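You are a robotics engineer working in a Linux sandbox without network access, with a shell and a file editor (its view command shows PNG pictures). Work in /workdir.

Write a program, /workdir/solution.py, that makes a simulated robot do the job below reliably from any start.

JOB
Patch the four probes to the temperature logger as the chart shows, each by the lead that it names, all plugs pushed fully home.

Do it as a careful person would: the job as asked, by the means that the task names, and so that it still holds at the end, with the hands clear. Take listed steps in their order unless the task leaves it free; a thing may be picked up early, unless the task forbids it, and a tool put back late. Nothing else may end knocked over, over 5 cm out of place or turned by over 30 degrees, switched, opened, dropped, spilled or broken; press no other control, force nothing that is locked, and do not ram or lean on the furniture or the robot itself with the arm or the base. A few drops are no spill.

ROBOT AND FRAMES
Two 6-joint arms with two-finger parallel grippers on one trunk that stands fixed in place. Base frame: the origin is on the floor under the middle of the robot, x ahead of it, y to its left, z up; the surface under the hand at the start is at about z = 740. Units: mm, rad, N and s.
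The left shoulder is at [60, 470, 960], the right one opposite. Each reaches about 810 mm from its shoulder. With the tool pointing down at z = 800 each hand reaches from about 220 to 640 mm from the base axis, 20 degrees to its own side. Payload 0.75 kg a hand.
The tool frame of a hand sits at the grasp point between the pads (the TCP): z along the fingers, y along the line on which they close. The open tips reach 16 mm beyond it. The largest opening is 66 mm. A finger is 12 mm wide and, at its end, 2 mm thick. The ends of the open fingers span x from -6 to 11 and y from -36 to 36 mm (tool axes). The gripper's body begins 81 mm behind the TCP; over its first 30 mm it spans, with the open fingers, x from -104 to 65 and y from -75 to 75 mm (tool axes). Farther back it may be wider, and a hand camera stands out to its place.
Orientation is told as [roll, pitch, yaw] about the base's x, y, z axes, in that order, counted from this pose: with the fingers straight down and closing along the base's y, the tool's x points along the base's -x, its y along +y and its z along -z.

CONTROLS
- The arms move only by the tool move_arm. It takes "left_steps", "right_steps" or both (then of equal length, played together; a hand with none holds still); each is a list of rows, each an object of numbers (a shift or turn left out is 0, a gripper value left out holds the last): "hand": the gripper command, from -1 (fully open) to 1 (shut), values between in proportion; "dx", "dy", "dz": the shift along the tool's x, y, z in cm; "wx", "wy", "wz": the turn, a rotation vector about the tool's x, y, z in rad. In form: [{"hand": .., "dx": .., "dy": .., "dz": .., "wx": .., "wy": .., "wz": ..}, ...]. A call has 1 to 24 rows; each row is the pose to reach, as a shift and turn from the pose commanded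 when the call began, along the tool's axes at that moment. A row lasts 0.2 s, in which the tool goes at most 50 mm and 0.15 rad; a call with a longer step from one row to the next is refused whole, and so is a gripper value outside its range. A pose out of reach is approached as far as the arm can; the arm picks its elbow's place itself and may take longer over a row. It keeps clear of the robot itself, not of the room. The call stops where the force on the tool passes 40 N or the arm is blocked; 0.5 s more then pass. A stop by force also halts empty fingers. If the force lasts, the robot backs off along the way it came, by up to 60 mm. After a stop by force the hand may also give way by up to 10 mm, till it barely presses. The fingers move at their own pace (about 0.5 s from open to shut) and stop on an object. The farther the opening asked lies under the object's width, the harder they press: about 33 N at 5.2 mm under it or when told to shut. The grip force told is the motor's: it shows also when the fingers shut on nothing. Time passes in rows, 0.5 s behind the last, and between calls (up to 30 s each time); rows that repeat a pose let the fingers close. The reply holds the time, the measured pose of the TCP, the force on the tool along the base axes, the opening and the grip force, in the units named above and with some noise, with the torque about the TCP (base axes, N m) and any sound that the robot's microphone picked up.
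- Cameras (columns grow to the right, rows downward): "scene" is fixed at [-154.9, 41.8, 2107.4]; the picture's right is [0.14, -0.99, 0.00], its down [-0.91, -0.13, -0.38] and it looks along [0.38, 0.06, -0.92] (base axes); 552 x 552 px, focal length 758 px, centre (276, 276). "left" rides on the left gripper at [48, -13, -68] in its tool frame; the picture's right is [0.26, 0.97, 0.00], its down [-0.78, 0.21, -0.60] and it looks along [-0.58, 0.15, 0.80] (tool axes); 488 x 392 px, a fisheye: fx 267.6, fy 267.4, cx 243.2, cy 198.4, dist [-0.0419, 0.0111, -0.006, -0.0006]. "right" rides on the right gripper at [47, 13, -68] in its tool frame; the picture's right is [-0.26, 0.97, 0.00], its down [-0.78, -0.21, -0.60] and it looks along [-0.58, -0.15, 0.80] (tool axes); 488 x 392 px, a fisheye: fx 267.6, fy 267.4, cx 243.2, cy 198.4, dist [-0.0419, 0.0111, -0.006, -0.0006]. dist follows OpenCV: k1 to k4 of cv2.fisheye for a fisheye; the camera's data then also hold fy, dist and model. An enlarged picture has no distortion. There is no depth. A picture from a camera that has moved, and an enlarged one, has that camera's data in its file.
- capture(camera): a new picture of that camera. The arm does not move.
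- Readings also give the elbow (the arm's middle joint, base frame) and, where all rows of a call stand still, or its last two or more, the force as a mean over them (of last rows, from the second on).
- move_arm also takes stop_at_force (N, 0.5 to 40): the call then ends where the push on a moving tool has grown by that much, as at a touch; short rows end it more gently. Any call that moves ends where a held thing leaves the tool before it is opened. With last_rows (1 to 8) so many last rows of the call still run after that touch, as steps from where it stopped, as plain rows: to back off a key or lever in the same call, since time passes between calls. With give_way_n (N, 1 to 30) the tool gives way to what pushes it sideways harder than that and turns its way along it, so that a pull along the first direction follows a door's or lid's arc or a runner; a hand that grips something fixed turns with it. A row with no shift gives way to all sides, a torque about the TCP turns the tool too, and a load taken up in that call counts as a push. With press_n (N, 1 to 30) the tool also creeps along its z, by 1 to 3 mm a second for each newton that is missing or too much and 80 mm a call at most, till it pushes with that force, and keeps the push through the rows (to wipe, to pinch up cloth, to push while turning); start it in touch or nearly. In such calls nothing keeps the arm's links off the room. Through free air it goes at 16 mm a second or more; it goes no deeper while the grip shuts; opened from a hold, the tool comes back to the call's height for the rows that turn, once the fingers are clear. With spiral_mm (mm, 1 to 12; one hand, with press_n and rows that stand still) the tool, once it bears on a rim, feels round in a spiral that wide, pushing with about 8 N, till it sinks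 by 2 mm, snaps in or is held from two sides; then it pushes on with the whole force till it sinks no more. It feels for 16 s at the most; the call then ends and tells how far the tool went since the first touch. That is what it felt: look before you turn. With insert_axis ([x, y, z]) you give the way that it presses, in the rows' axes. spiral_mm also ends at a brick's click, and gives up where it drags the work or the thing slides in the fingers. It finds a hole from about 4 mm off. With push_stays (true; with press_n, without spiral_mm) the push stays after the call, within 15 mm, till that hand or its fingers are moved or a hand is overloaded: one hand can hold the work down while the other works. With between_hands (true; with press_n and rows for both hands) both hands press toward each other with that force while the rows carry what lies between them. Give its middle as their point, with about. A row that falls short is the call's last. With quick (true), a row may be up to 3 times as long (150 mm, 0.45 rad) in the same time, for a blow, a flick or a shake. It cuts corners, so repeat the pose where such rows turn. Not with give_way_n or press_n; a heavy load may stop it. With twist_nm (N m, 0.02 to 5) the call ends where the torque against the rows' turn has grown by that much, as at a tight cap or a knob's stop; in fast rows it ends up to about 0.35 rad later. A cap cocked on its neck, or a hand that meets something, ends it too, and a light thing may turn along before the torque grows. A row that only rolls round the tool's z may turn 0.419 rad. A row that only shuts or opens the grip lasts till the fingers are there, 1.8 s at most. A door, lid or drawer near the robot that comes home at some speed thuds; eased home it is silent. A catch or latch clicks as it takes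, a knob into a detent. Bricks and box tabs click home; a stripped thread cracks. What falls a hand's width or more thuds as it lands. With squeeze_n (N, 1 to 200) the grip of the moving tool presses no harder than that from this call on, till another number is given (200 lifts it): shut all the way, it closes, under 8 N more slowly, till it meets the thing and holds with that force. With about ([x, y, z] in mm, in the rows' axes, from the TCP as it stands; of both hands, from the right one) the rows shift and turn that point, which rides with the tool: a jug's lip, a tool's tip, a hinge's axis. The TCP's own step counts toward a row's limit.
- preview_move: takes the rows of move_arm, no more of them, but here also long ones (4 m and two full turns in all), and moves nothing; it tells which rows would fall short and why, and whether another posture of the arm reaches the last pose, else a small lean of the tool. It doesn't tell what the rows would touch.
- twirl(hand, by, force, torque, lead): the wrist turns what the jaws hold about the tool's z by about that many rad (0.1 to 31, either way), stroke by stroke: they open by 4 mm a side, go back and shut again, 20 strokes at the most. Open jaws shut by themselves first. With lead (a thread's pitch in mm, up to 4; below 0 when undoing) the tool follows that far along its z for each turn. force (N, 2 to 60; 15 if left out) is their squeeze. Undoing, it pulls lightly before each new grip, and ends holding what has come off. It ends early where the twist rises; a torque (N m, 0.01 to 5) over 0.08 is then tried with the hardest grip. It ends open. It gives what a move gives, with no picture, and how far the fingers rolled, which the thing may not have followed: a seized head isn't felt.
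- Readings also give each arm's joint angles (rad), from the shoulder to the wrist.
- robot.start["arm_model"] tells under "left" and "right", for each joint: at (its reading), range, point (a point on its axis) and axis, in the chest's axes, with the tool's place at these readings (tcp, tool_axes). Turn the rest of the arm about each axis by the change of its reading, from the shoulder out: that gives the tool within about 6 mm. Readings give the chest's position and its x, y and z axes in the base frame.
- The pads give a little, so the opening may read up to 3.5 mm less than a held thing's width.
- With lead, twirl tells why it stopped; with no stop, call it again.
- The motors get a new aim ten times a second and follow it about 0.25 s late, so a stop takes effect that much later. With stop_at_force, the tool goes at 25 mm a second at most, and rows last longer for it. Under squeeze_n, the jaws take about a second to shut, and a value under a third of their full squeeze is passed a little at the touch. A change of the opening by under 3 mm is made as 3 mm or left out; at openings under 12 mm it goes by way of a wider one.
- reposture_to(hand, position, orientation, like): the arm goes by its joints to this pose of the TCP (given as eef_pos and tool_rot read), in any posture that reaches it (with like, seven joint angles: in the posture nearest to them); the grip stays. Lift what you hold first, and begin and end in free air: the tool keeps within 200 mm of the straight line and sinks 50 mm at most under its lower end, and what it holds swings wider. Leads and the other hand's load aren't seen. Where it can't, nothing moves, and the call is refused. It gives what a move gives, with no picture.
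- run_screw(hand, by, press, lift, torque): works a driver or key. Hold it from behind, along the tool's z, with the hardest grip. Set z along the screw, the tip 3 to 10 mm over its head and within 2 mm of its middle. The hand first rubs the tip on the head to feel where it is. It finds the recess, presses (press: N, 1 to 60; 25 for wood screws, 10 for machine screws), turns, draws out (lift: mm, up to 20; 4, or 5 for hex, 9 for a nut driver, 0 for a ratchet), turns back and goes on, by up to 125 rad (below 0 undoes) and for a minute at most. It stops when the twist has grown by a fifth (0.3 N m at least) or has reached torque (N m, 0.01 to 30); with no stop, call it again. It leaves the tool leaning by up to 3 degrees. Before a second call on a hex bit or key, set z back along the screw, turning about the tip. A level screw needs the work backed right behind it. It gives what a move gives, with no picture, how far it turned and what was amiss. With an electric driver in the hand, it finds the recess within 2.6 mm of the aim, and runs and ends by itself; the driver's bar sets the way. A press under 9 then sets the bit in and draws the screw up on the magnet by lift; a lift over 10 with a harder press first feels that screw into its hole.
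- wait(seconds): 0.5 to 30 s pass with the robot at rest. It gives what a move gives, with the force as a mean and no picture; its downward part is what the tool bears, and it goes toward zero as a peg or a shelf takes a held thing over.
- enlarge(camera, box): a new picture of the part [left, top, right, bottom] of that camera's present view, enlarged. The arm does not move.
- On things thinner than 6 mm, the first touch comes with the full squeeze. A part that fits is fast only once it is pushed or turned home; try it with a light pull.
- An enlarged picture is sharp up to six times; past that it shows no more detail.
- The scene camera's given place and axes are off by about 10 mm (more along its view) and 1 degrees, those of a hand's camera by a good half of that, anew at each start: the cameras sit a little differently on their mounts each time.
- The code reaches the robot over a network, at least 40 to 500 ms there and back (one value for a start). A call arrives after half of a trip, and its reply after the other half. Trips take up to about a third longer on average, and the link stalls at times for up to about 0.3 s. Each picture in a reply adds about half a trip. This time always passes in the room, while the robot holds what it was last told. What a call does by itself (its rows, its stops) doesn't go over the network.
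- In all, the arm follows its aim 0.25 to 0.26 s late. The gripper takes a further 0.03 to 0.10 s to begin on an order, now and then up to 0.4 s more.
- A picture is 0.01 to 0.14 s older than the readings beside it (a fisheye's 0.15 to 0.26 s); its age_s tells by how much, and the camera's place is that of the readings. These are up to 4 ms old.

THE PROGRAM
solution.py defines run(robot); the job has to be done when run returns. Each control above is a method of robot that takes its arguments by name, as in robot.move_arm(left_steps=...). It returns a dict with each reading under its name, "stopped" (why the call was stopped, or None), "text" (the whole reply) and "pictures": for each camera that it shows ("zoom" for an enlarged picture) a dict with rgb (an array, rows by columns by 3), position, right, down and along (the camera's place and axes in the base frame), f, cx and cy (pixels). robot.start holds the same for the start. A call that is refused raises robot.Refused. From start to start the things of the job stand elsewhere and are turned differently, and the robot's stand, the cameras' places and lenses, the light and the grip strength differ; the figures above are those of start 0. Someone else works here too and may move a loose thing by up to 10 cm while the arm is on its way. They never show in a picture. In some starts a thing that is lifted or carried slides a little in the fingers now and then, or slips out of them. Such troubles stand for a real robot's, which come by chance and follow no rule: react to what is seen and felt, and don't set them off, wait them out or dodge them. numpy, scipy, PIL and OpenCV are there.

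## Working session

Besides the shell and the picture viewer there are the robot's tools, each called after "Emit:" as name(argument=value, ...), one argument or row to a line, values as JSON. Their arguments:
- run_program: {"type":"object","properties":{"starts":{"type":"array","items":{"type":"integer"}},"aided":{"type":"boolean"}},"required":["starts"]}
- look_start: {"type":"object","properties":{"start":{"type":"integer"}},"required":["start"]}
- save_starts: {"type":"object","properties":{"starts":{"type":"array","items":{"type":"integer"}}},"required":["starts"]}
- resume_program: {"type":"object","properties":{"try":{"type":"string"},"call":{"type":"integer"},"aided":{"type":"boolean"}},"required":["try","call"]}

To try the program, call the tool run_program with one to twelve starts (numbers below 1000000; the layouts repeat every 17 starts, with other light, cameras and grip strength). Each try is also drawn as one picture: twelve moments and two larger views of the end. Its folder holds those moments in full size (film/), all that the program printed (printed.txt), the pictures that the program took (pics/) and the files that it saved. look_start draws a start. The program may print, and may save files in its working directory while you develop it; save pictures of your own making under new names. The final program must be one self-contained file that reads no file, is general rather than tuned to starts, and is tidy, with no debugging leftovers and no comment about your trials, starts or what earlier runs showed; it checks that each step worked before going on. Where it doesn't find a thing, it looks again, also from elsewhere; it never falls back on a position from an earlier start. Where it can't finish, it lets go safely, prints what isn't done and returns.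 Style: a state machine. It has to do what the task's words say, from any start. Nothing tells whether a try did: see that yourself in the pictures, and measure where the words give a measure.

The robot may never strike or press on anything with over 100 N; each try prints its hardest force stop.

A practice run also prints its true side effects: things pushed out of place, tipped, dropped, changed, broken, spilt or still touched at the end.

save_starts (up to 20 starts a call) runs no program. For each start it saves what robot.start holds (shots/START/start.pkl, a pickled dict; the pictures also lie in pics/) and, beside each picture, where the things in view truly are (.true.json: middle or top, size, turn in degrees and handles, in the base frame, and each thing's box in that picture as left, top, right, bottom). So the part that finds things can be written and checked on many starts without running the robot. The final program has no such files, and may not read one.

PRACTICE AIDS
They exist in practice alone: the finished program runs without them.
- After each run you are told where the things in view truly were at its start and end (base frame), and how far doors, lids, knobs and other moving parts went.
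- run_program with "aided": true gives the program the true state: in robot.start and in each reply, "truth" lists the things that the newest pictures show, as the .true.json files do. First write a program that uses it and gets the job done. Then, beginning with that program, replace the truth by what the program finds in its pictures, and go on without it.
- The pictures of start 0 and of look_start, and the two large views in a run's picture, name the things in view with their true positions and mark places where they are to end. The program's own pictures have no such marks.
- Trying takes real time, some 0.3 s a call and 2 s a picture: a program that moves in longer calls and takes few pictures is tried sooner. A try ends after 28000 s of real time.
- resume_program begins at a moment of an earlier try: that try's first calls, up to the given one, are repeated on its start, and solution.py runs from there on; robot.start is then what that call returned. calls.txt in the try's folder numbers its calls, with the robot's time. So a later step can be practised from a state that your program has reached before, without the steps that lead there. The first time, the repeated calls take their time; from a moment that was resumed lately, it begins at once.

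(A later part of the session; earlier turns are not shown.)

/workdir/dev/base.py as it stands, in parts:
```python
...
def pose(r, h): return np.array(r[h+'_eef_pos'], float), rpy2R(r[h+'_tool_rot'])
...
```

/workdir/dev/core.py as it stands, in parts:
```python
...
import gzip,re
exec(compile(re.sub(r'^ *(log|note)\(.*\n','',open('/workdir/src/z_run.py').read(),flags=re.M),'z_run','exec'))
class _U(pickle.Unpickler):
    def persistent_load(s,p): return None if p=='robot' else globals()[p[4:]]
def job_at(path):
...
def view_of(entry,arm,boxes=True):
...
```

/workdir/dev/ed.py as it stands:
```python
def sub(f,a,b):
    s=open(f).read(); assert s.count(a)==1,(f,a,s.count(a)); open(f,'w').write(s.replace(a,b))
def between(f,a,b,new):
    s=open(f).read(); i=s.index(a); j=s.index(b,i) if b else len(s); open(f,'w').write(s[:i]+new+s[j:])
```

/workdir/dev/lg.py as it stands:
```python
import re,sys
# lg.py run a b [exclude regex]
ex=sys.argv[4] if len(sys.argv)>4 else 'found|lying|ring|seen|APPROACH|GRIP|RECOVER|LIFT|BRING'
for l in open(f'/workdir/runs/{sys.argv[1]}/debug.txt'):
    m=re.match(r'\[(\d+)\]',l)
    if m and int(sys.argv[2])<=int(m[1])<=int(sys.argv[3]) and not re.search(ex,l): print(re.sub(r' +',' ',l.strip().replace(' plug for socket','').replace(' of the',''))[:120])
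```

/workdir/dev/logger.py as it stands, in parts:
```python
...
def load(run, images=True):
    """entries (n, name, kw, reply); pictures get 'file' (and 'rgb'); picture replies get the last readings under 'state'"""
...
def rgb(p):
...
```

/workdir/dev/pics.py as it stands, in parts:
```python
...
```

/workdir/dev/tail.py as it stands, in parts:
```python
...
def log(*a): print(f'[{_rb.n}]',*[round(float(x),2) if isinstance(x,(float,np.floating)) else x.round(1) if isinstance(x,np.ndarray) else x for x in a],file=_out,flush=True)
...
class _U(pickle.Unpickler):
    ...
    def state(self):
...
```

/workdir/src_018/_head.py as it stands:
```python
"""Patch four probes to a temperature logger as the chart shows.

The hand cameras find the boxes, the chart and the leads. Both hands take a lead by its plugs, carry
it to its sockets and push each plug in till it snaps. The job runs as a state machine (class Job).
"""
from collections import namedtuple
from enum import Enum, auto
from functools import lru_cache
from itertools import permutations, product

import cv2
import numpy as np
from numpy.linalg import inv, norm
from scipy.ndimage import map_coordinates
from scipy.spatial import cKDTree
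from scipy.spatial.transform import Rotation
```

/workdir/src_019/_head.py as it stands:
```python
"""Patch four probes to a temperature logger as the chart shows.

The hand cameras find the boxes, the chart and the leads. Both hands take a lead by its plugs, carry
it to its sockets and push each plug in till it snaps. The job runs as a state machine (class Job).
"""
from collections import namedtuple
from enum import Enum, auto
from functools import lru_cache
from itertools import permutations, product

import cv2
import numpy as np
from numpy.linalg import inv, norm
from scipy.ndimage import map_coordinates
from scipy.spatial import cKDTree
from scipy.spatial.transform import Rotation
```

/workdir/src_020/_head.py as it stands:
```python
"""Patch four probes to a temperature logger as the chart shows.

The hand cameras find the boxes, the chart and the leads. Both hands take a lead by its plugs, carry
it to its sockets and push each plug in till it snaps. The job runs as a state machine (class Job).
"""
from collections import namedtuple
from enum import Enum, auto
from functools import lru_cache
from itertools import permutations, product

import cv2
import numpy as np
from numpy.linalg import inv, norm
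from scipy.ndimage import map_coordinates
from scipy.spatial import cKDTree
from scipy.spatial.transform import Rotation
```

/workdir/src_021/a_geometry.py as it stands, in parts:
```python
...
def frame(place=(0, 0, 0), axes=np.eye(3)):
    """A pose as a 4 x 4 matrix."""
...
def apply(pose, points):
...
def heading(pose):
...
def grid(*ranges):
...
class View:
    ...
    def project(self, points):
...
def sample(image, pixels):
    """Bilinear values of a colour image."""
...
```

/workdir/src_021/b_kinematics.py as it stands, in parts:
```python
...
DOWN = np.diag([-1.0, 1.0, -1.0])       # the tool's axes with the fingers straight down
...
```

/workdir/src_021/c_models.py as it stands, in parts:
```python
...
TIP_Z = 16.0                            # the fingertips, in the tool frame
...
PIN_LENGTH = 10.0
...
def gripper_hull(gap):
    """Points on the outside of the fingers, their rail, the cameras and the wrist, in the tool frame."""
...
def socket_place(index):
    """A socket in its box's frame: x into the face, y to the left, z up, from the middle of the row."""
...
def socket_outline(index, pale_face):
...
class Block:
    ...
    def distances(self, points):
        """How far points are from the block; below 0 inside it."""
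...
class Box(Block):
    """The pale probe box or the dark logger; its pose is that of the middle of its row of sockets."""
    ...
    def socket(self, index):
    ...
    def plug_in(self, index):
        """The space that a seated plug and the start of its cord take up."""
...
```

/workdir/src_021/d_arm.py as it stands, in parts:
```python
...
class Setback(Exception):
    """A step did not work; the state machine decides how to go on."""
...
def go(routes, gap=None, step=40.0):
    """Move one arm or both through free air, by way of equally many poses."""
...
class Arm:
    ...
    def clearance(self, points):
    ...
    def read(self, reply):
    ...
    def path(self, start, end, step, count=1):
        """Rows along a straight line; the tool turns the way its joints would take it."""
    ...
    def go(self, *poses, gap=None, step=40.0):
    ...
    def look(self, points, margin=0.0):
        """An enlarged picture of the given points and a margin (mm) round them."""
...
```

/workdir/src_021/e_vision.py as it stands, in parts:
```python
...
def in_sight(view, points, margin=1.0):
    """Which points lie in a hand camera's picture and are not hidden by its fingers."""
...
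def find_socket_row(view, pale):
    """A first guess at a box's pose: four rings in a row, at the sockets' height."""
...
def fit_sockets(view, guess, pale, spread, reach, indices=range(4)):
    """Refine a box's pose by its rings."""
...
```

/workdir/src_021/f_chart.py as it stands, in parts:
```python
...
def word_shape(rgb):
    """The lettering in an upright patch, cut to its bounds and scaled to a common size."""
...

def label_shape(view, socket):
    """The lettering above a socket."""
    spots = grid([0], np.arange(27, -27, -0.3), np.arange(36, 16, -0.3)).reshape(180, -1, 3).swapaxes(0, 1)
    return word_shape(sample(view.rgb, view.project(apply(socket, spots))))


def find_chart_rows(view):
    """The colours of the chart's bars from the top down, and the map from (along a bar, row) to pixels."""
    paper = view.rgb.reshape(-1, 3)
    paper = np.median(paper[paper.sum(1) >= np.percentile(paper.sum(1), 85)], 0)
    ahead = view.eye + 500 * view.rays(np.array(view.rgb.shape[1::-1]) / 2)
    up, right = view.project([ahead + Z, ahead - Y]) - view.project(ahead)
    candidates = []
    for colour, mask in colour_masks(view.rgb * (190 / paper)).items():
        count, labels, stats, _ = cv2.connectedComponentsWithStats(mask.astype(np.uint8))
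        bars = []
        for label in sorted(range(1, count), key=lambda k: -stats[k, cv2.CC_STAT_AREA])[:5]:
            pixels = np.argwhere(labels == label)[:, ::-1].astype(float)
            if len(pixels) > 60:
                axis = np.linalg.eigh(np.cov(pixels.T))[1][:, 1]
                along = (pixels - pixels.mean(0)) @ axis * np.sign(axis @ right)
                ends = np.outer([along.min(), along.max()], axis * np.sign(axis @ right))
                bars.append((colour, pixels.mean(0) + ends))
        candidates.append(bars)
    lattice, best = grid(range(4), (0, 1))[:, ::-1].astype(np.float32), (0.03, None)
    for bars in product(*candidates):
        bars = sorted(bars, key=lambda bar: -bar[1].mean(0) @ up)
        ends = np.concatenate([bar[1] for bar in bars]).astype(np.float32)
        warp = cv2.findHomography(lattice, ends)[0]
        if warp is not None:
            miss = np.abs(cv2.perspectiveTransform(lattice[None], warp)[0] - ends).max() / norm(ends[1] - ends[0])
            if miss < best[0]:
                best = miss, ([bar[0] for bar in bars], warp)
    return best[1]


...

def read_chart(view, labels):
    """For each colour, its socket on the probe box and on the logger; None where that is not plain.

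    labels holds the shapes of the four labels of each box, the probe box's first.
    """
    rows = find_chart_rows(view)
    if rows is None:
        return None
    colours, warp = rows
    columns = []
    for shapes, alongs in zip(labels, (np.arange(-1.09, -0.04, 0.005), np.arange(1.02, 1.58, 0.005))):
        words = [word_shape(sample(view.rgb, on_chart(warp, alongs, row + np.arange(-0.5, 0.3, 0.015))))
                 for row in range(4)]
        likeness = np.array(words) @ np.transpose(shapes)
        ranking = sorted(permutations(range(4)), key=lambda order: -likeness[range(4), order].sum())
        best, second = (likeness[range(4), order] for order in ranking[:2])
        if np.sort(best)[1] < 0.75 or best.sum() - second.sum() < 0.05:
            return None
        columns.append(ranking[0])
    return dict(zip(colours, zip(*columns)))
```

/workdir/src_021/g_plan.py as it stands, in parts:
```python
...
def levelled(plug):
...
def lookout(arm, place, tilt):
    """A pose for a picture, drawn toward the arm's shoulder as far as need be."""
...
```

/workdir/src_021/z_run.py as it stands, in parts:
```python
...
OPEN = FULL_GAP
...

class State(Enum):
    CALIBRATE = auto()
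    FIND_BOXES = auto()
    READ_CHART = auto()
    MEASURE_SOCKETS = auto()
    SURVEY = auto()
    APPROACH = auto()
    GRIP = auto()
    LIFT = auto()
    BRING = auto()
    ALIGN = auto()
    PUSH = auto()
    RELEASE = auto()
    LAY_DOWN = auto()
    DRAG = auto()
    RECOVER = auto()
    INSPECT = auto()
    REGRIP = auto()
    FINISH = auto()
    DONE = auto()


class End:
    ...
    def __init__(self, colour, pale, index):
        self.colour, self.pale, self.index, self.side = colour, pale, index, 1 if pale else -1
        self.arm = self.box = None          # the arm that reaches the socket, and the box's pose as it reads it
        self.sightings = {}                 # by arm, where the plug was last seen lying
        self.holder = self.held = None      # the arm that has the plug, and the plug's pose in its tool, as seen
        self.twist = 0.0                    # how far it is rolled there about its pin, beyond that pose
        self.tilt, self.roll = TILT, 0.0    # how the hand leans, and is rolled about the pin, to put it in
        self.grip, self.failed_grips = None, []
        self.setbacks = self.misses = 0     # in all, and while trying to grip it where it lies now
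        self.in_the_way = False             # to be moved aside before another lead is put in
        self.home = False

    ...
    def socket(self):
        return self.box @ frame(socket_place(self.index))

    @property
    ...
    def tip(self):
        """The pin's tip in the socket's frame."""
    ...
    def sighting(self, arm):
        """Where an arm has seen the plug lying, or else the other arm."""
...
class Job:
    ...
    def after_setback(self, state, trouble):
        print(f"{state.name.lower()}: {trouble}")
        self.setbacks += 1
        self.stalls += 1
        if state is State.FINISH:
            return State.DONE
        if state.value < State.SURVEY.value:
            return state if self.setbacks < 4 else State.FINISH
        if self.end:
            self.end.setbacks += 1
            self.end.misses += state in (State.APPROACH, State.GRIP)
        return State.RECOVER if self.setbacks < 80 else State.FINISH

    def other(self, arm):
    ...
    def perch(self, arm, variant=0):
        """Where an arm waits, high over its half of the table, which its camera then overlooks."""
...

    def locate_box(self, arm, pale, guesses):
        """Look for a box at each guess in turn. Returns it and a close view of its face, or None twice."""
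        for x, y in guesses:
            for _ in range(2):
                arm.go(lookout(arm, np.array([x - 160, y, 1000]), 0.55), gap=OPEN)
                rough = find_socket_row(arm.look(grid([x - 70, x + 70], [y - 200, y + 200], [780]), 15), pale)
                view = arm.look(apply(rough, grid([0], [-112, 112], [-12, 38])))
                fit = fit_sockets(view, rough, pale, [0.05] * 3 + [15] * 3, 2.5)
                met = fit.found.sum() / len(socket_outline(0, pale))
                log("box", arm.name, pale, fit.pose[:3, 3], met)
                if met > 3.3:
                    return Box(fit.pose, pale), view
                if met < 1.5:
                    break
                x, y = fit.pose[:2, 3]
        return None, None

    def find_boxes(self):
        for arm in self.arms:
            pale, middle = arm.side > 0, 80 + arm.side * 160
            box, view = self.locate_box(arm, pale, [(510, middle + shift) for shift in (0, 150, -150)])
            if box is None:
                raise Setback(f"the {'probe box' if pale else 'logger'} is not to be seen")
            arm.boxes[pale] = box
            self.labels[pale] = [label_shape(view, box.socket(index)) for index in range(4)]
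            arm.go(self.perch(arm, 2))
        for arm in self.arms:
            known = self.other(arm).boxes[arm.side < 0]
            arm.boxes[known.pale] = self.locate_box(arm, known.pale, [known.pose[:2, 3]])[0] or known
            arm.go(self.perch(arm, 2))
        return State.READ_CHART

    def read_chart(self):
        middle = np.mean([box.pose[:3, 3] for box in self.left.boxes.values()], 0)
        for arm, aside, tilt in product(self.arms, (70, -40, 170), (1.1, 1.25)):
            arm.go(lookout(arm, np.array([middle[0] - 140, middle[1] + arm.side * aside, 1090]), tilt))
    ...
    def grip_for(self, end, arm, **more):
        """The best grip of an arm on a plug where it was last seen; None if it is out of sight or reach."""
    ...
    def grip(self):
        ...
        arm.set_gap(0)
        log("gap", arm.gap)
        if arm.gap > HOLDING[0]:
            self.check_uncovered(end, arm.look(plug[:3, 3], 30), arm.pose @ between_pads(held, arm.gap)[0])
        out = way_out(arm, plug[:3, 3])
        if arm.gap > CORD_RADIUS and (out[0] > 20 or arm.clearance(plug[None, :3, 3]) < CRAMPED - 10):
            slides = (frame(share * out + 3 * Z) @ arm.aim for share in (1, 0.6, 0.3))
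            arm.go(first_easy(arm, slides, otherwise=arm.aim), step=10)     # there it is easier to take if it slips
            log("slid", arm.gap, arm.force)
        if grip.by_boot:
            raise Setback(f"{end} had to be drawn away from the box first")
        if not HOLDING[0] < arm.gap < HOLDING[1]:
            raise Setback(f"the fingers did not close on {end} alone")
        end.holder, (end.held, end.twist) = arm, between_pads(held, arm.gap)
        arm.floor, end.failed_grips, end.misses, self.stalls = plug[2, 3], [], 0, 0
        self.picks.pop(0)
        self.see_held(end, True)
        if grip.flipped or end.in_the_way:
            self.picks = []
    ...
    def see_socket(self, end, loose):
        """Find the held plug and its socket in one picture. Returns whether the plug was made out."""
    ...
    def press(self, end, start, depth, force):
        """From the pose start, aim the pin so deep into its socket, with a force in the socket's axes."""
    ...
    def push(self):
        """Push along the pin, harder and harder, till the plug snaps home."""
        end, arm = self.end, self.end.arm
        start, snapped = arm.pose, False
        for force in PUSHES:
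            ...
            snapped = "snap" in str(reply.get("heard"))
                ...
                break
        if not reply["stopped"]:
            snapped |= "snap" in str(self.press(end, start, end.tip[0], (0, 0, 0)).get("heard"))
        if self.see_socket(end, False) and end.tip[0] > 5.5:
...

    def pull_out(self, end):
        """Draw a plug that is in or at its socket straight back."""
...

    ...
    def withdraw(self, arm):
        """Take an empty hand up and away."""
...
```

```bash
cd /workdir; cat dev/t33.py; cat src/g_plan.py; head -20 runs/021_start13/debug.txt
```

```text
import sys; sys.path.insert(0,'/workdir/dev')
from core import *
run='runs/021_start13'
job=job_at(run+'/states/19_read_chart.pkl')
lg={e[0]:e for e in load(run,False) if e[1]=='enlarge'}
ims=[np.hstack([s.reshape(16,72) for s in job.labels[p]]) for p in (True,False)]
view=view_of(lg[22],job.left); colours,warp=find_chart_rows(view)
for shapes, alongs in zip([job.labels[True],job.labels[False]], (np.arange(-1.09, -0.04, 0.005), np.arange(1.02, 1.58, 0.005))):
    words = [word_shape(sample(view.rgb, on_chart(warp, alongs, row + np.arange(-0.5, 0.3, 0.015)))) for row in range(4)]
    print(np.array(words) @ np.transpose(shapes)); ims.append(np.hstack([s.reshape(16,72) for s in words]))
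im=np.vstack(ims); im=cv2.resize(((im-im.min())/np.ptp(im)*255).astype(np.uint8),None,fx=4,fy=4)
cv2.imwrite('dev/o1.png',im)
# --------------------------------------------------------------------------- planning grips and places

TILT = 0.40                 # the hand leans back from the pin by this much, to stay clear of the box's face
TILTS = (0.27, TILT, 0.55)  # the steepest reaches farthest
ALONG = -3.0                # mm from the middle of a plug toward its pin where the fingertips take it
PIN_TIP = (PLUG_HALF[0] + PIN_LENGTH) * X
EASE = 0.08                 # rad that a planned pose must leave to every joint
WIDE = 34.0                 # the opening with which a hand comes up to a plug
CRAMPED = 65.0              # a plug that lies nearer to a box's face is hard to grip under a seated one
BOOT_ALONG = -28.0          # where the fingertips take a plug that lies too close to a box to get round its body
LOOPS_REACH = 260.0         # how far to the side of the middle of all sockets a plug is clear of the seated leads
MOST_APART = 470.0          # the two plugs of a lead, with some slack left in its cord
HOVER = 100.0               # mm back along the fingers from where a plug is looked at first

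# tool is the hand's pose in the levelled plug's frame. A rolled hand's lower finger meets the table early, so
# it stays back by rise (mm) till the fingers have closed from gap to snug.
# A flipped grip is from the pin's side; like one by the boot, it only serves to move the plug.
Grip = namedtuple("Grip", "tool gap snug rise flipped by_boot cost")


def grip_pose(along=ALONG, deep=3.3, tilt=TILT, roll=0.0, yaw=0.0):
    """The hand in a plug's frame, with the fingertips deep (mm) past the plug's axis."""
    return (frame(along * X) @ turn(yaw * Z) @ turn(roll * X) @ tool_pose(-deep * Z, 0, tilt)
            @ frame([-0.5, 0, -TIP_Z]))


def grip_figures(held):
    """For a plug's pose in the tool: how far along it the fingertips are, how deep, and the hand's tilt."""
    along = apply(inv(held), [0.5, 0, TIP_Z])[0]
    return np.array([along, TIP_Z - held[2, 3] - along * held[2, 0], np.arcsin(held[2, 0])])


def well_held(held):
    along, deep, tilt = grip_figures(held)
    return -12 < along < 9 and deep > -0.5 and tilt < 0.8


def untwisted(held):
    """A plug's pose in the tool, rolled about its pin till it is square to the pads; and the roll taken out."""
    pin = held[:3, 0]
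    up = unit(np.cross(pin, Y * np.sign(held[1, 1])))
    square = frame(held[:3, 3], np.stack([pin, np.cross(up, pin), up], 1))
    return square, np.arctan2(held[:3, 1] @ up, held[:3, 2] @ up)


def between_pads(held, gap):
    """How a plug comes to lie in the tool, as untwisted gives it; a wide gap means a grip across its edges."""
    square, twist = untwisted(held)
    square[:3, 0], square[1, 3] = unit(square[:3, 0] * (1 - Y)), 0
    most = max(gap - 13.3, 0) / 8
    return untwisted(square)[0], float(np.clip(twist, -most, most))


def backed(tool, distance):
    return tool @ frame(-distance * Z)


def levelled(plug):
    return frame(plug[:3, 3]) @ turn(heading(plug) * Z)


def before(socket, standoff, roll=0.0):
    """The pose of a plug whose tip stands off a socket by so many mm."""
    return socket @ frame(-PIN_TIP - standoff * X) @ turn(roll * X)


def insertion_roll(arm, socket, pale, held):
    """The least roll about the pin with which an arm can push a held plug home; None if there is none."""
    top = arm.boxes[pale].high[2]
    for roll in sorted(np.arange(-0.7, 0.71, 0.05), key=abs):
        hull = apply(before(np.eye(4), -PIN_LENGTH, roll) @ inv(held), gripper_hull(13))
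        tools = [raised(before(socket, standoff, roll), up) @ inv(held) for standoff, up in ((25, 45), (-22, 0))]
        if np.all((hull[:, 0] < -1) | (hull[:, 2] > top + 2)) and all(arm.ease(tool, 13) > EASE for tool in tools):
            return roll
    return None


def as_carried(along, tilt):
    """A plug's pose in the tool after a planned grip: the cord's pull takes some of the tilt out."""
    return inv(grip_pose(along + 2, 4.5, tilt - 0.11))


def unwound(arm, tool, yaw):
    """Whether the wrist gets from the heading 0 to a pose by turning through yaw, not the other way round."""
    straight = arm.linkage.solve(tool_pose(tool[:3, 3]))
    return straight is None or abs(arm.angles(tool)[5] - straight[5] - arm.side * yaw) < 2.5


def plan_grip(arm, plug, side, obstacles, suits, clutter=np.zeros((0, 3)), shun=()):
    """The best grip on a lying plug; side is 1 for a lead's left end. None if it is out of reach.

    suits(along, tilt) tells whether a grip will do for putting the plug in; clutter holds the points
    of other leads, shun the grips that have failed.
    """
    yaw = wrapped(heading(plug), side * np.pi / 2)
    level = levelled(plug)
    clutter = apply(inv(level), clutter) * [1, 1, 0]
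    clearance = arm.clearance(plug[None, :3, 3])
    near = clearance < 130 or plug[0, 3] < STAND_FRONT + 100
    holds = [*product(ALONG + np.array([0, -4, 4, 8]), (11, 6), (False, True))]
    holds += [(BOOT_ALONG, 11, False)] * bool(clearance < 28)
    choices = []
    for flipped, skew, tilt, roll in product((0, 1), (0, -0.25, 0.25), TILTS,
                                             np.arange(-0.6, 0.61, 0.1) if near else (0, -0.2, 0.2, -0.4, 0.4)):
        cost = 12 * flipped + 8 * abs(skew) + 10 * abs(tilt - TILT) + 3 * abs(roll) + 12 * roll ** 2
        choices.append((cost, flipped, skew - side * np.pi * flipped, tilt, roll))
    best = None
    for base, flipped, skew, tilt, roll in sorted(choices):
        if best and base >= best.cost:
            break
        tool = level @ grip_pose(0, 2, tilt, roll, skew)
        if arm.ease(tool, 0) < 0 or arm.ease(backed(tool, 50), WIDE) < EASE or not unwound(arm, tool, yaw + skew):
            continue
        for along, spare, high in holds:
            by_boot = bool(along == BOOT_ALONG)
            width = 6.5 if by_boot else 14 + 7 * abs(np.sin(roll)) + 10 * abs(np.sin(skew))
            gap, snug = width + spare, width + 2.5
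            sink = (snug / 2 + 1) * abs(np.sin(roll)) + 5 * np.sin(tilt) + (4.7 if high else 1.0)
            grip = grip_pose(-along if flipped and not by_boot else along, (PLUG_HALF[2] - sink) / np.cos(roll),
                             tilt, roll, skew)
            ease = arm.ease(level @ grip, gap)
            if ease < EASE:
                continue
            x, y, _ = apply(turn(-skew * Z), clutter - apply(grip, TIP_Z * Z)).T
            under = np.sum((np.abs(x) < 7) & (np.abs(y) < gap / 2 + 3.5))
            hull = gripper_hull(round(gap))
            wanted = np.clip(0.15 * (TIP_Z - hull[:, 2]), 1, 12)
            squeeze = max(np.max(wanted - block.distances(apply(level @ grip, hull))) for block in obstacles)
            cost = (base + 0.12 * abs(along - ALONG) + 0.4 * (11 - spare) + high * (2 + 20 * abs(roll))
                    + min(under, 120) * (0.03 if high else 0.15) + 1.5 * max(squeeze, 0) + 25 * max(0.22 - ease, 0)
                    + (2 if by_boot else 6 * (not flipped and not suits(along, tilt)))
                    + 3 * sum(np.exp(-norm((level @ grip - failed)[:3, 3]) / 4) for failed in shun))
            if best is None or cost < best.cost:
                best = Grip(grip, gap, snug, (gap - snug) / 2 * abs(np.tan(roll)), bool(flipped), by_boot, cost)
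    return best


def cord_grip(arm, spots):
    """The first of some spots on a cord that a hand can take, and the hand's pose for it; None if there is none."""
    for spot in spots:
        yaw = wrapped(2 * heading(spot), arm.side) / 2
        tool = frame([*spot[:2, 3], arm.floor - PLUG_HALF[2]]) @ grip_pose(0, -1, 0.15, 0, yaw)
        if (arm.clearance(apply(tool, gripper_hull(round(WIDE)))) > 12 and arm.clearance(spot[None, :3, 3]) > CRAMPED
                and spot[0, 3] > arm.face - TABLE_DEPTH + 25
                and min(arm.ease(backed(tool, back), WIDE) for back in (0, 60)) > EASE):
            return spot, tool
    return None


def way_out(arm, place):
    """The shift that takes a place away from the boxes, the stand and the table's edge, out into the open."""
    return X * (np.clip(place[0], max(STAND_FRONT + 80, arm.face - TABLE_DEPTH + 80), arm.face - 85) - place[0])


def first_easy(arm, poses, gap=None, otherwise=None):
    """The first of some poses that an arm reaches with ease, or else the easiest that it reaches at all."""
    best = 0.0, otherwise
    for pose in poses:
        best = max(best, (arm.ease(pose, gap), pose), key=lambda choice: choice[0])
        if best[0] > EASE:
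            break
    if best[1] is None:
        raise Setback("a pose is out of reach")
    return best[1]


def lookout(arm, place, tilt):
    """A pose for a picture, drawn toward the arm's shoulder as far as need be."""
    homeward = np.array([200, arm.side * 380, place[2]]) - place
    return first_easy(arm, (tool_pose(place + share * homeward, 0, tilt) for share in np.arange(0, 1.01, 0.1)))


def free_spot(arm, end, mate, clutter):
    """Where an arm can lay the plug that it holds so that it can be gripped well for its socket.

    That is best to the side of all sockets, with the cord drawn out: bent, it pushes its plugs about.
    """
    here = end.place
    anchor = here - MOST_APART * end.side * Y if mate.place is None else mate.place
    spots = grid(arm.face - np.arange(100, TABLE_DEPTH - 79, 12), here[1] + np.arange(-300, 301, 12), [arm.floor])
    room = cKDTree(clutter[:, :2]).query(spots[:, :2], distance_upper_bound=40)[0]
    spans, span = norm(spots - anchor, axis=1), max(norm(here - anchor), MOST_APART)
    inward = np.maximum(LOOPS_REACH - end.side * (spots[:, 1] - arm.middle), 0)
    costs = (norm(spots - here, axis=1) / 60 + np.maximum(40 - room, 0) / 6 + inward / (10 if end.in_the_way else 60)
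             + np.maximum(span - 20 - spans, 0) / 20 + bool(mate.home or mate.holder) * np.maximum(spans - span, 0))
    for spot in spots[np.argsort(costs)]:
        away = np.arctan2(*(spot - anchor)[1::-1])
        for yaw in sorted(end.side * np.radians([80, 55, 30]), key=lambda yaw: abs(wrapped(yaw - away))):
            plug = frame(spot) @ turn(yaw * Z)
            takes = [backed(plug @ grip_pose(along), back) for along in (ALONG, 30) for back in (0, HOVER)]
            if (all(arm.ease(raised(plug @ inv(end.held), up)) > EASE for up in (0, 60))
                    and all(end.arm.ease(pose, WIDE) > 2 * EASE for pose in takes)):
                return plug
    raise Setback("there is no free place to lay a plug down")
[0] CALIBRATE None
[2] fingers left 1.0 [ 43.1  -7.  -65.5]
[3] fingers right 1.0 [ 38.4   7.4 -59.9]
[3] FIND_BOXES None
[6] box left True [585.  325.4 786.8] 3.99
[10] box right False [595.2  34.7 793.3] 3.95
[14] box left False [585.6  34.7 787.8] 3.98
[18] box right True [604.9 327.8 785.7] 1.31
[19] READ_CHART None
[67] SETBACK the chart cannot be read
[67] READ_CHART None
[115] SETBACK the chart cannot be read
[115] READ_CHART None
[163] SETBACK the chart cannot be read
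[163] READ_CHART None
[211] SETBACK the chart cannot be read
[211] FINISH None
```

```bash
cd /workdir; cat > dev/t36.py <<'EOF'
from core import *
ims=[]
for d in sorted(glob.glob('/workdir/runs/02[01]_*')+glob.glob('/workdir/runs/019_*')):
    fs=glob.glob(d+'/states/*_read_chart.pkl')
    if not fs: continue
    job=job_at(min(fs,key=lambda s:int(s.split('/')[-1].split('_')[0])))
    lg={e[0]:e for e in load(d,False) if e[1]=='enlarge'}
    for l in open(d+'/debug.txt'):
        m=re.match(r'\[(\d+)\] box (left True|right False)',l)
        if m:
            arm=job.left if 'left' in m[2] else job.right; v=view_of(lg[int(m[1])],arm); box=arm.boxes[arm.side>0]
            sp=grid([0],np.arange(27,-27.1,-3),np.arange(36,15,-4))
            s=[in_sight(v,apply(box.socket(i),sp),0).mean() for i in range(4)]
            print(d[14:],m[1],m[2],box.pose[:2,3].round(),(box.pose[:3,3]-v.tool[:3,3]).round(),np.round(s,2))
            if min(s)<0.9: ims.append(v.rgb[:,:,::-1].clip(0,255).astype(np.uint8))
if ims: cv2.imwrite('dev/o.png',np.vstack([cv2.resize(i,(900,int(900*i.shape[0]/i.shape[1]))) for i in ims[:4]]))
EOF
python3 dev/t36.py
```

```text
019_start0 8 left True [487. 283.] [ 140.   39. -209.] [1. 1. 1. 1.]
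019_start0 12 right False [492.   5.] [ 143.   87. -200.] [1. 1. 1. 1.]
019_start11 6 left True [433. 224.] [  85.  -19. -213.] [1. 1. 1. 1.]
019_start11 10 right False [435. -56.] [  85.   29. -210.] [1. 1. 1. 1.]
019_start13 6 left True [585. 326.] [ 237.   80. -210.] [0.9 1.  1.  1. ]
019_start13 10 right False [595.  35.] [ 245.  120. -204.] [1.   0.59 0.98 1.  ]
019_start15 6 left True [493. 167.] [ 145.  -76. -204.] [0.94 1.   1.   1.  ]
019_start15 10 right False [ 485. -116.] [ 135.  -32. -215.] [1. 1. 1. 1.]
019_start5 6 left True [495. 225.] [ 147.  -19. -204.] [1. 1. 1. 1.]
019_start5 10 right False [496. -52.] [ 147.   32. -200.] [1. 1. 1. 1.]
019_start6 8 left True [527. 280.] [ 178.   39. -219.] [1. 1. 1. 1.]
019_start6 12 right False [542. -17.] [ 194.   67. -212.] [1. 1. 1. 1.]
020_start0 8 left True [488. 283.] [ 140.   40. -209.] [1. 1. 1. 1.]
020_start0 12 right False [492.   4.] [ 142.   87. -200.] [1. 1. 1. 1.]
020_start1 6 left True [431. 157.] [  84.  -87. -207.] [1. 1. 1. 1.]
020_start1 10 right False [ 437. -124.] [  87.  -40. -213.] [1. 1. 1. 1.]
020_start11 6 left True [433. 224.] [  85.  -18. -212.] [1. 1. 1. 1.]
020_start11 10 right False [435. -56.] [  85.   29. -210.] [1. 1. 1. 1.]
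020_start13 6 left True [585. 326.] [ 238.   79. -210.] [1. 1. 1. 1.]
020_start13 10 right False [595.  35.] [ 245.  120. -204.] [1.   0.59 0.98 1.  ]
020_start16 6 left True [488. 214.] [ 140.  -28. -205.] [1. 1. 1. 1.]
020_start16 10 right False [490. -53.] [ 140.   32. -203.] [1. 1. 1. 1.]
020_start2 6 left True [496. 218.] [ 150.  -26. -201.] [1. 1. 1. 1.]
020_start2 10 right False [482. -64.] [ 133.   19. -214.] [1. 1. 1. 1.]
021_start1 6 left True [431. 157.] [  84.  -87. -207.] [1. 1. 1. 1.]
021_start1 10 right False [ 437. -124.] [  87.  -41. -213.] [1. 1. 1. 1.]
021_start13 6 left True [585. 325.] [ 238.   79. -210.] [1. 1. 1. 1.]
021_start13 10 right False [595.  35.] [ 245.  120. -204.] [1.   0.54 0.99 1.  ]
021_start16 6 left True [488. 214.] [ 140.  -28. -205.] [1. 1. 1. 1.]
021_start16 10 right False [490. -53.] [ 141.   32. -203.] [1. 1. 1. 1.]
021_start3 6 left True [477. 216.] [ 129.  -28. -215.] [1. 1. 1. 1.]
021_start3 10 right False [477. -69.] [ 129.   16. -221.] [1. 1. 1. 1.]
021_start4 6 left True [496. 192.] [ 146.  -53. -213.] [1. 1. 1. 1.]
021_start4 10 right False [ 476. -120.] [ 126.  -33. -222.] [1. 1. 1. 1.]
021_start7 6 left True [548. 237.] [ 201.   -8. -205.] [1. 1. 1. 1.]
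021_start7 10 right False [540. -59.] [ 194.   27. -208.] [1. 1. 1. 1.]
021_start8 6 left True [438. 179.] [  90.  -65. -213.] [1. 1. 1. 1.]
021_start8 10 right False [ 434. -126.] [  83.  -42. -216.] [1. 1. 1. 1.]
021_start9 6 left True [539. 120.] [ 191. -124. -206.] [1. 1. 1. 1.]
021_start9 10 right False [ 535. -181.] [ 184.  -97. -213.] [0.96 1.   1.   1.  ]
```

```bash
cd /workdir; cat > /tmp/e1.py <<'EOF'
import sys; sys.path.insert(0,'/workdir/dev')
from ed import *
between('src/f_chart.py','def label_shape','def find_chart_rows','''def label_shapes(view, box):
    """The lettering above each socket of a box; None if some of it is hidden."""
    patch = grid([0], np.arange(27, -27, -0.3), np.arange(36, 16, -0.3)).reshape(180, -1, 3).swapaxes(0, 1)
    patches = [apply(box.socket(index), patch) for index in range(4)]
    if any(in_sight(view, spots[::8, ::8].reshape(-1, 3), 0).mean() < 0.97 for spots in patches):
        return None
    return [word_shape(sample(view.rgb, view.project(spots))) for spots in patches]


''')
between('src/z_run.py','    def locate_box','    def read_chart','''    def locate_box(self, arm, pale, guesses):
        """Look for a box at each guess in turn, and for its labels if they are not known yet."""
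        for x, y in guesses:
            for _ in range(3):
                arm.go(lookout(arm, np.array([x - 160 + 15 * self.setbacks, y, 1000]), 0.55), gap=OPEN)
                rough = find_socket_row(arm.look(grid([x - 70, x + 70], [y - 200, y + 200], [780]), 15), pale)
                view = arm.look(apply(rough, grid([0], [-112, 112], [-12, 38])))
                fit = fit_sockets(view, rough, pale, [0.05] * 3 + [15] * 3, 2.5)
                box, rings = Box(fit.pose, pale), fit.found.sum() / len(socket_outline(0, pale))
                log("box", arm.name, pale, fit.pose[:3, 3], rings)
                if rings > 3.3:
                    self.labels[pale] = self.labels.get(pale) or label_shapes(view, box)
                    if self.labels[pale]:
                        return box
                if rings < 1.5:
                    break
                x, y = fit.pose[:2, 3]
        return None

    def find_boxes(self):
        self.labels = {}
        for arm in self.arms:
            pale, middle = arm.side > 0, 80 + arm.side * 160
            box = self.locate_box(arm, pale, [(510, middle + shift) for shift in (0, 150, -150)])
            if box is None:
                raise Setback(f"the {'probe box' if pale else 'logger'} is not to be seen")
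            arm.boxes[pale] = box
            arm.go(self.perch(arm, 2))
        for arm in self.arms:
            known = self.other(arm).boxes[arm.side < 0]
            arm.boxes[known.pale] = self.locate_box(arm, known.pale, [known.pose[:2, 3]]) or known
            arm.go(self.perch(arm, 2))
        return State.READ_CHART

''')
sub('src/z_run.py','''        if state.value < State.SURVEY.value:
            return state if self.setbacks < 4 else State.FINISH
''','''        if state.value < State.SURVEY.value:
            again = State.CALIBRATE if state is State.CALIBRATE else State.FIND_BOXES
            return again if self.setbacks < 5 else State.FINISH
''')
EOF
python3 /tmp/e1.py; grep -n "def perch" -A6 src/z_run.py
```

```text
136:    def perch(self, arm, variant=0):
137-        """Where an arm waits, high over its half of the table, which its camera then overlooks."""
138-        x, y = arm.boxes[arm.side > 0].pose[:2, 3] if arm.boxes else (500, 70 + arm.side * 150)
139-        forward, outward = ((0, 0), (70, -90), (40, 110), (-30, -60))[variant % 4]
140-        return lookout(arm, np.array([max(x - 255 + forward, 185), y + arm.side * (100 + outward), 1130]), 0.12)
141-
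142-    # ---- getting to know the bench
```

```bash
cd /workdir; cat > /tmp/e2.py <<'EOF'
import sys; sys.path.insert(0,'/workdir/dev')
from ed import *
f='src/z_run.py'
sub(f,'''        self.labels = {}
        for arm in self.arms:
''','''        self.labels = {}
        for arm in self.arms:
            if arm.boxes:
                self.withdraw(arm)
        for arm in self.arms:
''')
sub(f,'''

class State(Enum):''','''SEARCH = 0.9 * np.array([0 * Y, 0 * Y, Z, Y, -Y, -Z])   # how a pin's aim shifts while it keeps missing its hole


class State(Enum):''')
sub(f,'''        self.in_the_way = False ''','''        self.blocked = 0                    # pushes in a row in which the pin missed its hole
        self.in_the_way = False ''')
sub(f,'''        return self.box @ frame(socket_place(self.index))
''','''        return self.box @ frame(socket_place(self.index) + SEARCH[self.blocked % len(SEARCH)])
''')
between(f,'''        if not reply["stopped"]:
            snapped |=''','''    def pull_out''','''        reached = end.tip[0]
        if not reply["stopped"]:
            snapped |= "snap" in str(self.press(end, start, reached, (0, 0, 0)).get("heard"))
        if self.see_socket(end, False) and end.tip[0] > 5.5:
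            end.blocked = 0
            error = (end.tip - PIN_LENGTH * X) * [snapped, 1, 1]    # the hole shows where the pin truly is
            if norm(error) < 4.5:
                arm.bias = arm.bias + 0.7 * arm.pose[:3, :3].T @ end.socket[:3, :3] @ error
            log("bias", arm.name, arm.bias)
        if snapped and end.tip[0] > 6:
            return State.RELEASE
        if reached < 3:
            if end.tip[0] > max(reached, 0) + 1.5:      # the pin slid into its hole as the push eased
                return State.PUSH
            end.blocked += 1
            if end.blocked % 2:
                self.pull_out(end)
                return State.BRING
        raise Setback(f"{end} did not go home")

''')
EOF
python3 /tmp/e2.py; python3 dev/heard.py 021; python3 dev/lg.py 021_start1 186 345 'found|lying|ring|RECOVER|LIFT|BRING|held|tip|press|off'
```

```text
021_start1 242 None stopped in row 4 (left hand): the force on the tool passed its limit a | GRIP the yellow plug for socket 1 of the probe box
021_start1 267 None stopped in row 4 (left hand): the force on the tool passed its limit a | GRIP the yellow plug for socket 1 of the probe box
021_start16 314 snap stopped in row 8 (right hand): the force on the tool passed its limit  | PUSH the yellow plug for socket 3 of the logger
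021_start16 421 None stopped in row 10 (right hand): the arm was blocked; the commanded pos | PUSH the yellow plug for socket 3 of the logger
021_start16 425 pop  | RECOVER the yellow plug for socket 3 of the logger
021_start9 451 None stopped in row 3 (right hand): the arm was blocked; the commanded pose | PUSH the green plug for socket 2 of the logger
021_start9 456 pop  | RECOVER the green plug for socket 2 of the logger
[192] bias right [-0.7 -0.9 3.9]
[192] RELEASE the green 2 logger
[195] SURVEY None
[200] seen [('y', 1, array([396., 260., 756.])), ('y', -1, array([ 313., -256., 752.])), ('r', 1, array([270., 174., 756
[200] ranks [('r', (0, True, 0, np.int64(0))), ('y', (0, True, 0, np.int64(0)))]
[200] APPROACH None
[203] grip [2.1 1.5 2.5] [-165.7 34.4 -15.5] 26.43 23.44 19.55
[207] GRIP the yellow 1 probe box
[214] pre [-1.7 0.3 -4.5] [-12.1 3.9 16.8]
[216] at [-1.6 0.2 -2.5] [-19.8 7.6 26.4]
[217] gap 0.0
[217] SETBACK the fingers did not close on the yellow 1 probe box alone
[220] SURVEY None
[225] seen [('y', 1, array([402., 264., 756.])), ('y', -1, array([ 312., -256., 752.])), ('r', 1, array([269., 174., 756
[225] ranks [('r', (0, True, 0, np.int64(0))), ('y', (0, True, 0, np.int64(0)))]
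[225] APPROACH None
[228] grip [ 6.6 -0.1 -3.1] [-165.7 0. -31.5] 27.47 29.04 14.09
[233] GRIP the yellow 1 probe box
[242] SETBACK a move was stopped (stopped in row 4 (left hand): the force on the tool passed its limit at 40 N (the read
[245] SURVEY None
[250] seen [('y', 1, array([403., 264., 756.])), ('y', -1, array([ 312., -256., 752.])), ('r', 1, array([270., 173., 756
[250] ranks [('r', (0, True, 0, np.int64(0))), ('y', (0, True, 0, np.int64(0)))]
[250] APPROACH None
[253] grip [ 6.6 -0.1 -3.1] [-165.7 0. -31.5] 27.47 28.22 13.5
[258] GRIP the yellow 1 probe box
[267] SETBACK a move was stopped (stopped in row 4 (left hand): the force on the tool passed its limit at 49 N (the read
[270] SURVEY None
[275] seen [('y', 1, array([403., 262., 756.])), ('y', -1, array([ 312., -256., 752.])), ('r', 1, array([270., 173., 756
[275] ranks [('r', (0, True, 0, np.int64(0))), ('y', (0, True, 0, np.int64(0)))]
[275] APPROACH None
[278] grip [-28.2 -1.1 -1.5] [-165.7 34.4 -15.5] 17.5 31.13 13.67
[282] GRIP the yellow 1 probe box
[289] pre [-2.9 -0.1 -6.7] [-11.7 4.9 14.8]
[291] at [-4.6 0.6 -2.5] [-12.7 3.5 20.1]
[292] gap 2.2
[293] slid 2.2 [ 5.2 -2.4 -0.4]
[293] SETBACK the yellow 1 probe box had to be drawn away from the box first
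[296] SURVEY None
[301] seen [('y', 1, array([350., 263., 756.])), ('y', -1, array([ 313., -256., 752.])), ('r', 1, array([270., 173., 756
[301] ranks [('r', (0, True, 0, np.int64(0))), ('y', (0, True, 0, np.int64(0)))]
[301] DRAG the yellow 1 probe box
[305] down 6 [ 0.4 -0.6 5.4] [0.4 1.3 1.6]
[306] down 4 [-0.4 -1.6 3.8] [1.2 1.9 2.4]
[307] down 2 [-0.6 -2.3 2. ] [-1. -0.2 6.9]
[308] down 0 [-0.3 -2.2 1.9] [-1.2 -3.1 12.7]
[309] cord gap 2.9
[313] SURVEY the yellow 1 probe box
[318] seen [('y', 1, array([356., 200., 756.])), ('y', -1, array([ 302., -325., 752.])), ('r', 1, array([268., 172., 756
[318] ranks [('r', (0, True, 0, np.int64(1))), ('y', (0, True, 0, np.int64(0)))]
[318] APPROACH None
[321] grip [-2.5 -0.4 -1.9] [ 0. -11.5 -22.9] 26.39 1.08 68.19
[322] GRIP the yellow 1 probe box
[327] pre [-0.4 0.5 -4.2] [ 0.2 -2.8 6.5]
[329] at [-0.6 0.6 -3.2] [-4.9 0.3 13.3]
[330] gap 13.0
[332] APPROACH the yellow 1 probe box
[335] grip [-2.5 0. -3.9] [ -0. 0. -22.9] 25.0 0.0 161.19
[336] GRIP the yellow 3 logger
[341] at [-0.6 -1.4 -1.6] [-3. 2. 12.8]
[342] gap 13.0
```

```bash
cd /workdir; cat > dev/t37.py <<'EOF'
from core import *
# squeeze of each planned grip and how it went
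for d in sorted(glob.glob('/workdir/runs/02[01]_*')+glob.glob('/workdir/runs/019_*')):
    T=open(d+'/debug.txt').read().split('\n')
    for f in sorted(glob.glob(d+'/states/*_grip.pkl'),key=lambda s:int(s.split('/')[-1].split('_')[0])):
        n=int(f.split('/')[-1].split('_')[0]); job=job_at(f); e,arm=job.picks[0]; g=e.grip
        for x in job.ends: x.blocked=0
        boxes={**arm.boxes,**{near.pale:Box(near.box,near.pale) for near in job.ends if near.arm is arm}}
        obs=[*boxes.values()]+[boxes[o.pale].plug_in(o.index) for o in job.ends if o.home]
        hull=gripper_hull(round(g.gap)); P=apply(levelled(e.sighting(arm))@g.tool,hull)
        D=np.array([b.distances(P) for b in obs]); k=np.unravel_index(D.argmin(),D.shape)
        if D.min()<8:
            i=next(i for i,l in enumerate(T) if l.startswith(f'[{n}] GRIP'))
            j=next(j for j in range(i+1,len(T)) if T[j].split('] ')[-1][:3].isupper())
            at=[l for l in T[i:j] if '] at ' in l]
            print(d[14:],n,e.colour[0],'cost %.0f'%g.cost,'flip',int(g.flipped),'boot',int(g.by_boot),'dist %.1f'%D.min(),'obs',k[0],hull[k[1]].round(),re.sub(' +',' ',at[0].split('at')[1]) if at else '',T[j].split('] ')[1][:50])
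EOF
python3 dev/t37.py
```

```text
Traceback (most recent call last):
  File "/workdir/dev/t37.py", line 6, in <module>
    n=int(f.split('/')[-1].split('_')[0]); job=job_at(f); e,arm=job.picks[0]; g=e.grip
                                               ~~~~~~^^^
  File "/workdir/dev/core.py", line 38, in job_at
    with gzip.open(path,'rb') as f: return _U(f).load()
                                           ~~~~~~~~~~^^
TypeError: Grip.__new__() missing 1 required positional argument: 'cost'
```

```bash
cd /workdir; sed -i "s/+glob.glob('\/workdir\/runs\/019_\*')//" dev/t37.py; sed -i "s/^class _U/End.blocked=0\nclass _U/" dev/core.py; python3 dev/t37.py
```

```text
020_start0 124 b cost 25 flip 0 boot 0 dist -4.2 obs 0 [ -4. -14.  16.]  [ 4.1 -1.4 -6.7] [-19.3 2.1 21.7] SETBACK the fingers did not close on the blue plug
020_start0 188 b cost 25 flip 0 boot 0 dist -4.4 obs 0 [ -4. -14.  16.]  [ 4.3 -0.3 -6.1] [-20.7 3. 19.4] SETBACK the fingers did not close on the blue plug
020_start0 209 b cost 17 flip 0 boot 0 dist 0.3 obs 0 [ -4. -14.  16.]  [ 2. -0.5 -1.3] [-7.6 1.6 7.7] APPROACH the blue plug for socket 3 of the probe b
020_start16 293 y cost 10 flip 0 boot 0 dist 3.6 obs 0 [-4. 18. 16.]  [ 0.2 1.5 -1.5] [-4.6 -3.5 9.5] LIFT the yellow plug for socket 3 of the logger
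020_start2 70 b cost 5 flip 0 boot 0 dist 7.4 obs 0 [ -4. -16.  16.]  [ 0.3 0.4 -2.1] [-6.5 1.4 9.7] LAY_DOWN the blue plug for socket 3 of the probe b
021_start1 233 y cost 29 flip 1 boot 0 dist -4.1 obs 0 [-4. 16. 16.]  SETBACK a move was stopped (stopped in row 4 (left
021_start1 258 y cost 28 flip 1 boot 0 dist -5.2 obs 0 [-4. 16. 16.]  SETBACK a move was stopped (stopped in row 4 (left
021_start1 282 y cost 31 flip 1 boot 1 dist 4.9 obs 0 [-4. 11. 16.]  [-4.6 0.6 -2.5] [-12.7 3.5 20.1] SETBACK the yellow plug for socket 1 of the probe 
021_start4 69 y cost 12 flip 1 boot 0 dist -2.8 obs 0 [-21. -35. -32.]  [-0.6 -1. -0.7] [-7.2 -4.2 7.1] LAY_DOWN the yellow plug for socket 3 of the logge
021_start8 202 b cost 9 flip 0 boot 0 dist 4.8 obs 2 [ 16. -33. -32.]  [-2.4 2.7 -0.9] [-4.4 1.2 9.5] APPROACH the blue plug for socket 3 of the probe b
```

```bash
cd /workdir; cat > /tmp/e3.py <<'EOF'
import sys; sys.path.insert(0,'/workdir/dev')
from ed import *
sub('src/g_plan.py','''            wanted = np.clip(0.15 * (TIP_Z - hull[:, 2]), 1, 12)
            squeeze = max(np.max(wanted - block.distances(apply(level @ grip, hull))) for block in obstacles)
''','''            room = np.min([block.distances(apply(level @ grip, hull)) for block in obstacles], 0)
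            squeeze = np.max((np.clip(0.15 * (TIP_Z - hull[:, 2]), 1, 12) - room) * np.where(hull[:, 2] > 0, 3.5, 1))
''')
sub('src/z_run.py','''            log("slid", arm.gap, arm.force)
''','''            log("slid", arm.gap, arm.force)
            end.misses = 0
''')
EOF
python3 /tmp/e3.py; cat > dev/t38.py <<'EOF'
from core import *
for d,n in (('020_start0',124),('020_start0',188),('020_start0',209),('021_start1',207),('021_start1',233),('021_start1',258),('021_start4',69),('020_start16',293)):
    job=job_at(f'/workdir/runs/{d}/states/{n}_grip.pkl'); e,arm=job.picks[0]
    for g in (e.grip,job.grip_for(e,arm,shun=e.failed_grips)):
        P=apply(levelled(e.sighting(arm))@g.tool,gripper_hull(round(g.gap)))
        print(d,n,apply(g.tool,TIP_Z*Z).round(1),(Rotation.from_matrix(g.tool[:3,:3]@DOWN).as_euler('ZXY')*57.3).round(),'gap %.0f cost %.0f'%(g.gap,g.cost),g.by_boot,'clear %.1f'%arm.clearance(P),'plug',(e.sighting(arm)[0,3]-arm.face).round(),np.degrees(heading(e.sighting(arm))).round())
EOF
python3 dev/t38.py
```

```text
020_start0 124 [1.5 0.2 0.7] [-14. -23. -23.] gap 25 cost 25 False clear -5.4 plug -8.0 90.0
020_start0 124 [-27.7  -0.8  -1.7] [-14. -23. -23.] gap 18 cost 26 True clear -3.0 plug -8.0 90.0
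020_start0 188 [-6.5  0.2  0.7] [-14. -23. -23.] gap 25 cost 25 False clear -5.5 plug -7.0 89.0
020_start0 188 [-27.7  -0.8  -1.7] [-14. -23. -23.] gap 18 cost 26 True clear -3.1 plug -7.0 89.0
020_start0 209 [-2.5  0.2  0.7] [-14. -23. -23.] gap 25 cost 17 False clear -0.8 plug -12.0 83.0
020_start0 209 [-2.5  0.2  0.7] [-14. -23. -23.] gap 25 cost 17 False clear -0.8 plug -12.0 83.0
021_start1 207 [2.1 1.5 2.5] [-166.   34.  -15.] gap 26 cost 23 False clear 17.4 plug -33.0 91.0
021_start1 207 [-6.5 -0.5 -1.5] [ -0. -17. -15.] gap 27 cost 18 False clear -2.5 plug -33.0 91.0
021_start1 233 [ 6.6 -0.1 -3.1] [-166.    0.  -32.] gap 27 cost 29 False clear 11.9 plug -1.0 91.0
021_start1 233 [ 6.5  0.2 -2.8] [-166.   -6.  -23.] gap 28 cost 42 False clear 11.9 plug -1.0 91.0
021_start1 258 [ 6.6 -0.1 -3.1] [-166.    0.  -32.] gap 27 cost 28 False clear 10.3 plug 1.0 91.0
021_start1 258 [ 6.6 -0.2  0.3] [-166.  -17.  -32.] gap 30 cost 49 False clear 9.9 plug 1.0 91.0
021_start4 69 [ 2.5  0.3 -2.9] [180.  -6. -23.] gap 26 cost 12 False clear -1.0 plug -19.0 -93.0
021_start4 69 [ 6.6  0.  -3.1] [180.   0. -32.] gap 25 cost 14 False clear 3.0 plug -19.0 -93.0
020_start16 293 [-2.2 -1.3  2.7] [ 14.  29. -32.] gap 31 cost 10 False clear 9.2 plug -9.0 -75.0
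020_start16 293 [-6.2 -1.3  2.7] [ 14.  29. -32.] gap 31 cost 9 False clear 10.1 plug -9.0 -75.0
```

```bash
cd /workdir; cat > dev/t38.py <<'EOF'
from core import *
for d,n in (('021_start1',207),('021_start1',233),('021_start1',258),('021_start1',282)):
    job=job_at(f'/workdir/runs/{d}/states/{n}_grip.pkl'); e,arm=job.picks[0]
    near={x.pale:Box(x.box,x.pale) for x in job.ends if x.arm is arm}[True]
    print('plug in near box frame',apply(inv(near.pose),e.sighting(arm)[:3,3]),np.degrees(heading(e.sighting(arm))-heading(near.pose)),'rough',apply(inv(arm.boxes[True].pose),e.sighting(arm)[:3,3]), np.degrees(heading(near.pose)))
    for g in (e.grip,job.grip_for(e,arm,shun=e.failed_grips)):
        P=apply(levelled(e.sighting(arm))@g.tool,gripper_hull(round(g.gap)))
        print('  ',d,n,apply(g.tool,TIP_Z*Z).round(1),(Rotation.from_matrix(g.tool[:3,:3]@DOWN).as_euler('ZXY')*57.3).round(),'gap %.0f cost %.0f'%(g.gap,g.cost),g.by_boot,'clear %.1f'%near.distances(P).min())
EOF
python3 dev/t38.py; grep -E "socket|box" runs/021_start1/debug.txt | head -14 | cut -c1-200; python3 dev/pics.py 021_start1 202,208,227,234,277,283 370
```

```text
plug in near box frame [-20.749 106.875 -34.483] 86.48699227718477 rough [-28.221 124.272 -45.377] 4.122757653661847
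   021_start1 207 [2.1 1.5 2.5] [-166.   34.  -15.] gap 26 cost 23 False clear 9.9
   021_start1 207 [-6.5 -0.5 -1.5] [ -0. -17. -15.] gap 27 cost 18 False clear 0.2
plug in near box frame [ 12.302 111.974 -23.233] 86.96439498105333 rough [  4.751 129.657 -34.03 ] 4.122757653661847
   021_start1 233 [ 6.6 -0.1 -3.1] [-166.    0.  -32.] gap 27 cost 29 False clear -4.1
   021_start1 233 [ 6.5  0.2 -2.8] [-166.   -6.  -23.] gap 28 cost 42 False clear -4.2
plug in near box frame [ 13.328 110.783 -24.473] 87.06063036001936 rough [  5.792 128.479 -35.27 ] 4.122757653661847
   021_start1 258 [ 6.6 -0.1 -3.1] [-166.    0.  -32.] gap 27 cost 28 False clear -5.2
   021_start1 258 [ 6.6 -0.2  0.3] [-166.  -17.  -32.] gap 30 cost 49 False clear -4.8
plug in near box frame [-13.63  105.964 -34.871] 87.0916676303744 rough [-21.093 123.431 -45.75 ] 4.122757653661847
   021_start1 282 [-28.2  -1.1  -1.5] [-166.   34.  -15.] gap 18 cost 31 True clear 4.9
   021_start1 282 [-1.9  1.5  2.5] [-166.   34.  -15.] gap 31 cost 22 False clear 0.9
[6] box left True [431.3 156.8 791.5] 3.77
[10] box right False [ 437.4 -124.4  786.7] 3.93
[14] box left False [ 428.6 -131.6  785.5] 3.54
[18] box right True [436.6 166.6 780.3] 3.98
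[25] socket the yellow plug for socket 1 of the probe box left 0.0 [ 1.1 20.6 -1.3] [-5.2 -0.4  4.2] 0.94 192
[27] socket the red plug for socket 2 of the probe box left 0.0 [-2.8 19.3 -6.1] [-4.7 -0.4  4.7] 0.99 232
[29] socket the blue plug for socket 3 of the probe box left 0.0 [ -6.2  17.9 -10.4] [-4.8 -0.3  4.4] 0.97 207
[31] socket the green plug for socket 4 of the probe box left 0.0 [ -9.4  16.4 -15.6] [-4.9  0.   4.1] 1.0 124
[34] socket the red plug for socket 1 of the logger right 0.0 [2.  6.3 0.3] [-2.   0.5  0.8] 1.0 112
[36] socket the green plug for socket 2 of the logger right 0.0 [ 1.   5.9 -1. ] [-2.1  0.5  0.6] 1.0 112
[38] socket the yellow plug for socket 3 of the logger right 0.0 [-0.1  5.7 -3. ] [-1.9  0.7  0.9] 1.0 112
[40] socket the blue plug for socket 4 of the logger right 0.0 [-1.9  5.3 -4.2] [-2.1  0.6  0.7] 1.0 56
[50] GRIP the blue plug for socket 3 of the probe box
[58] APPROACH the blue plug for socket 3 of the probe box
```

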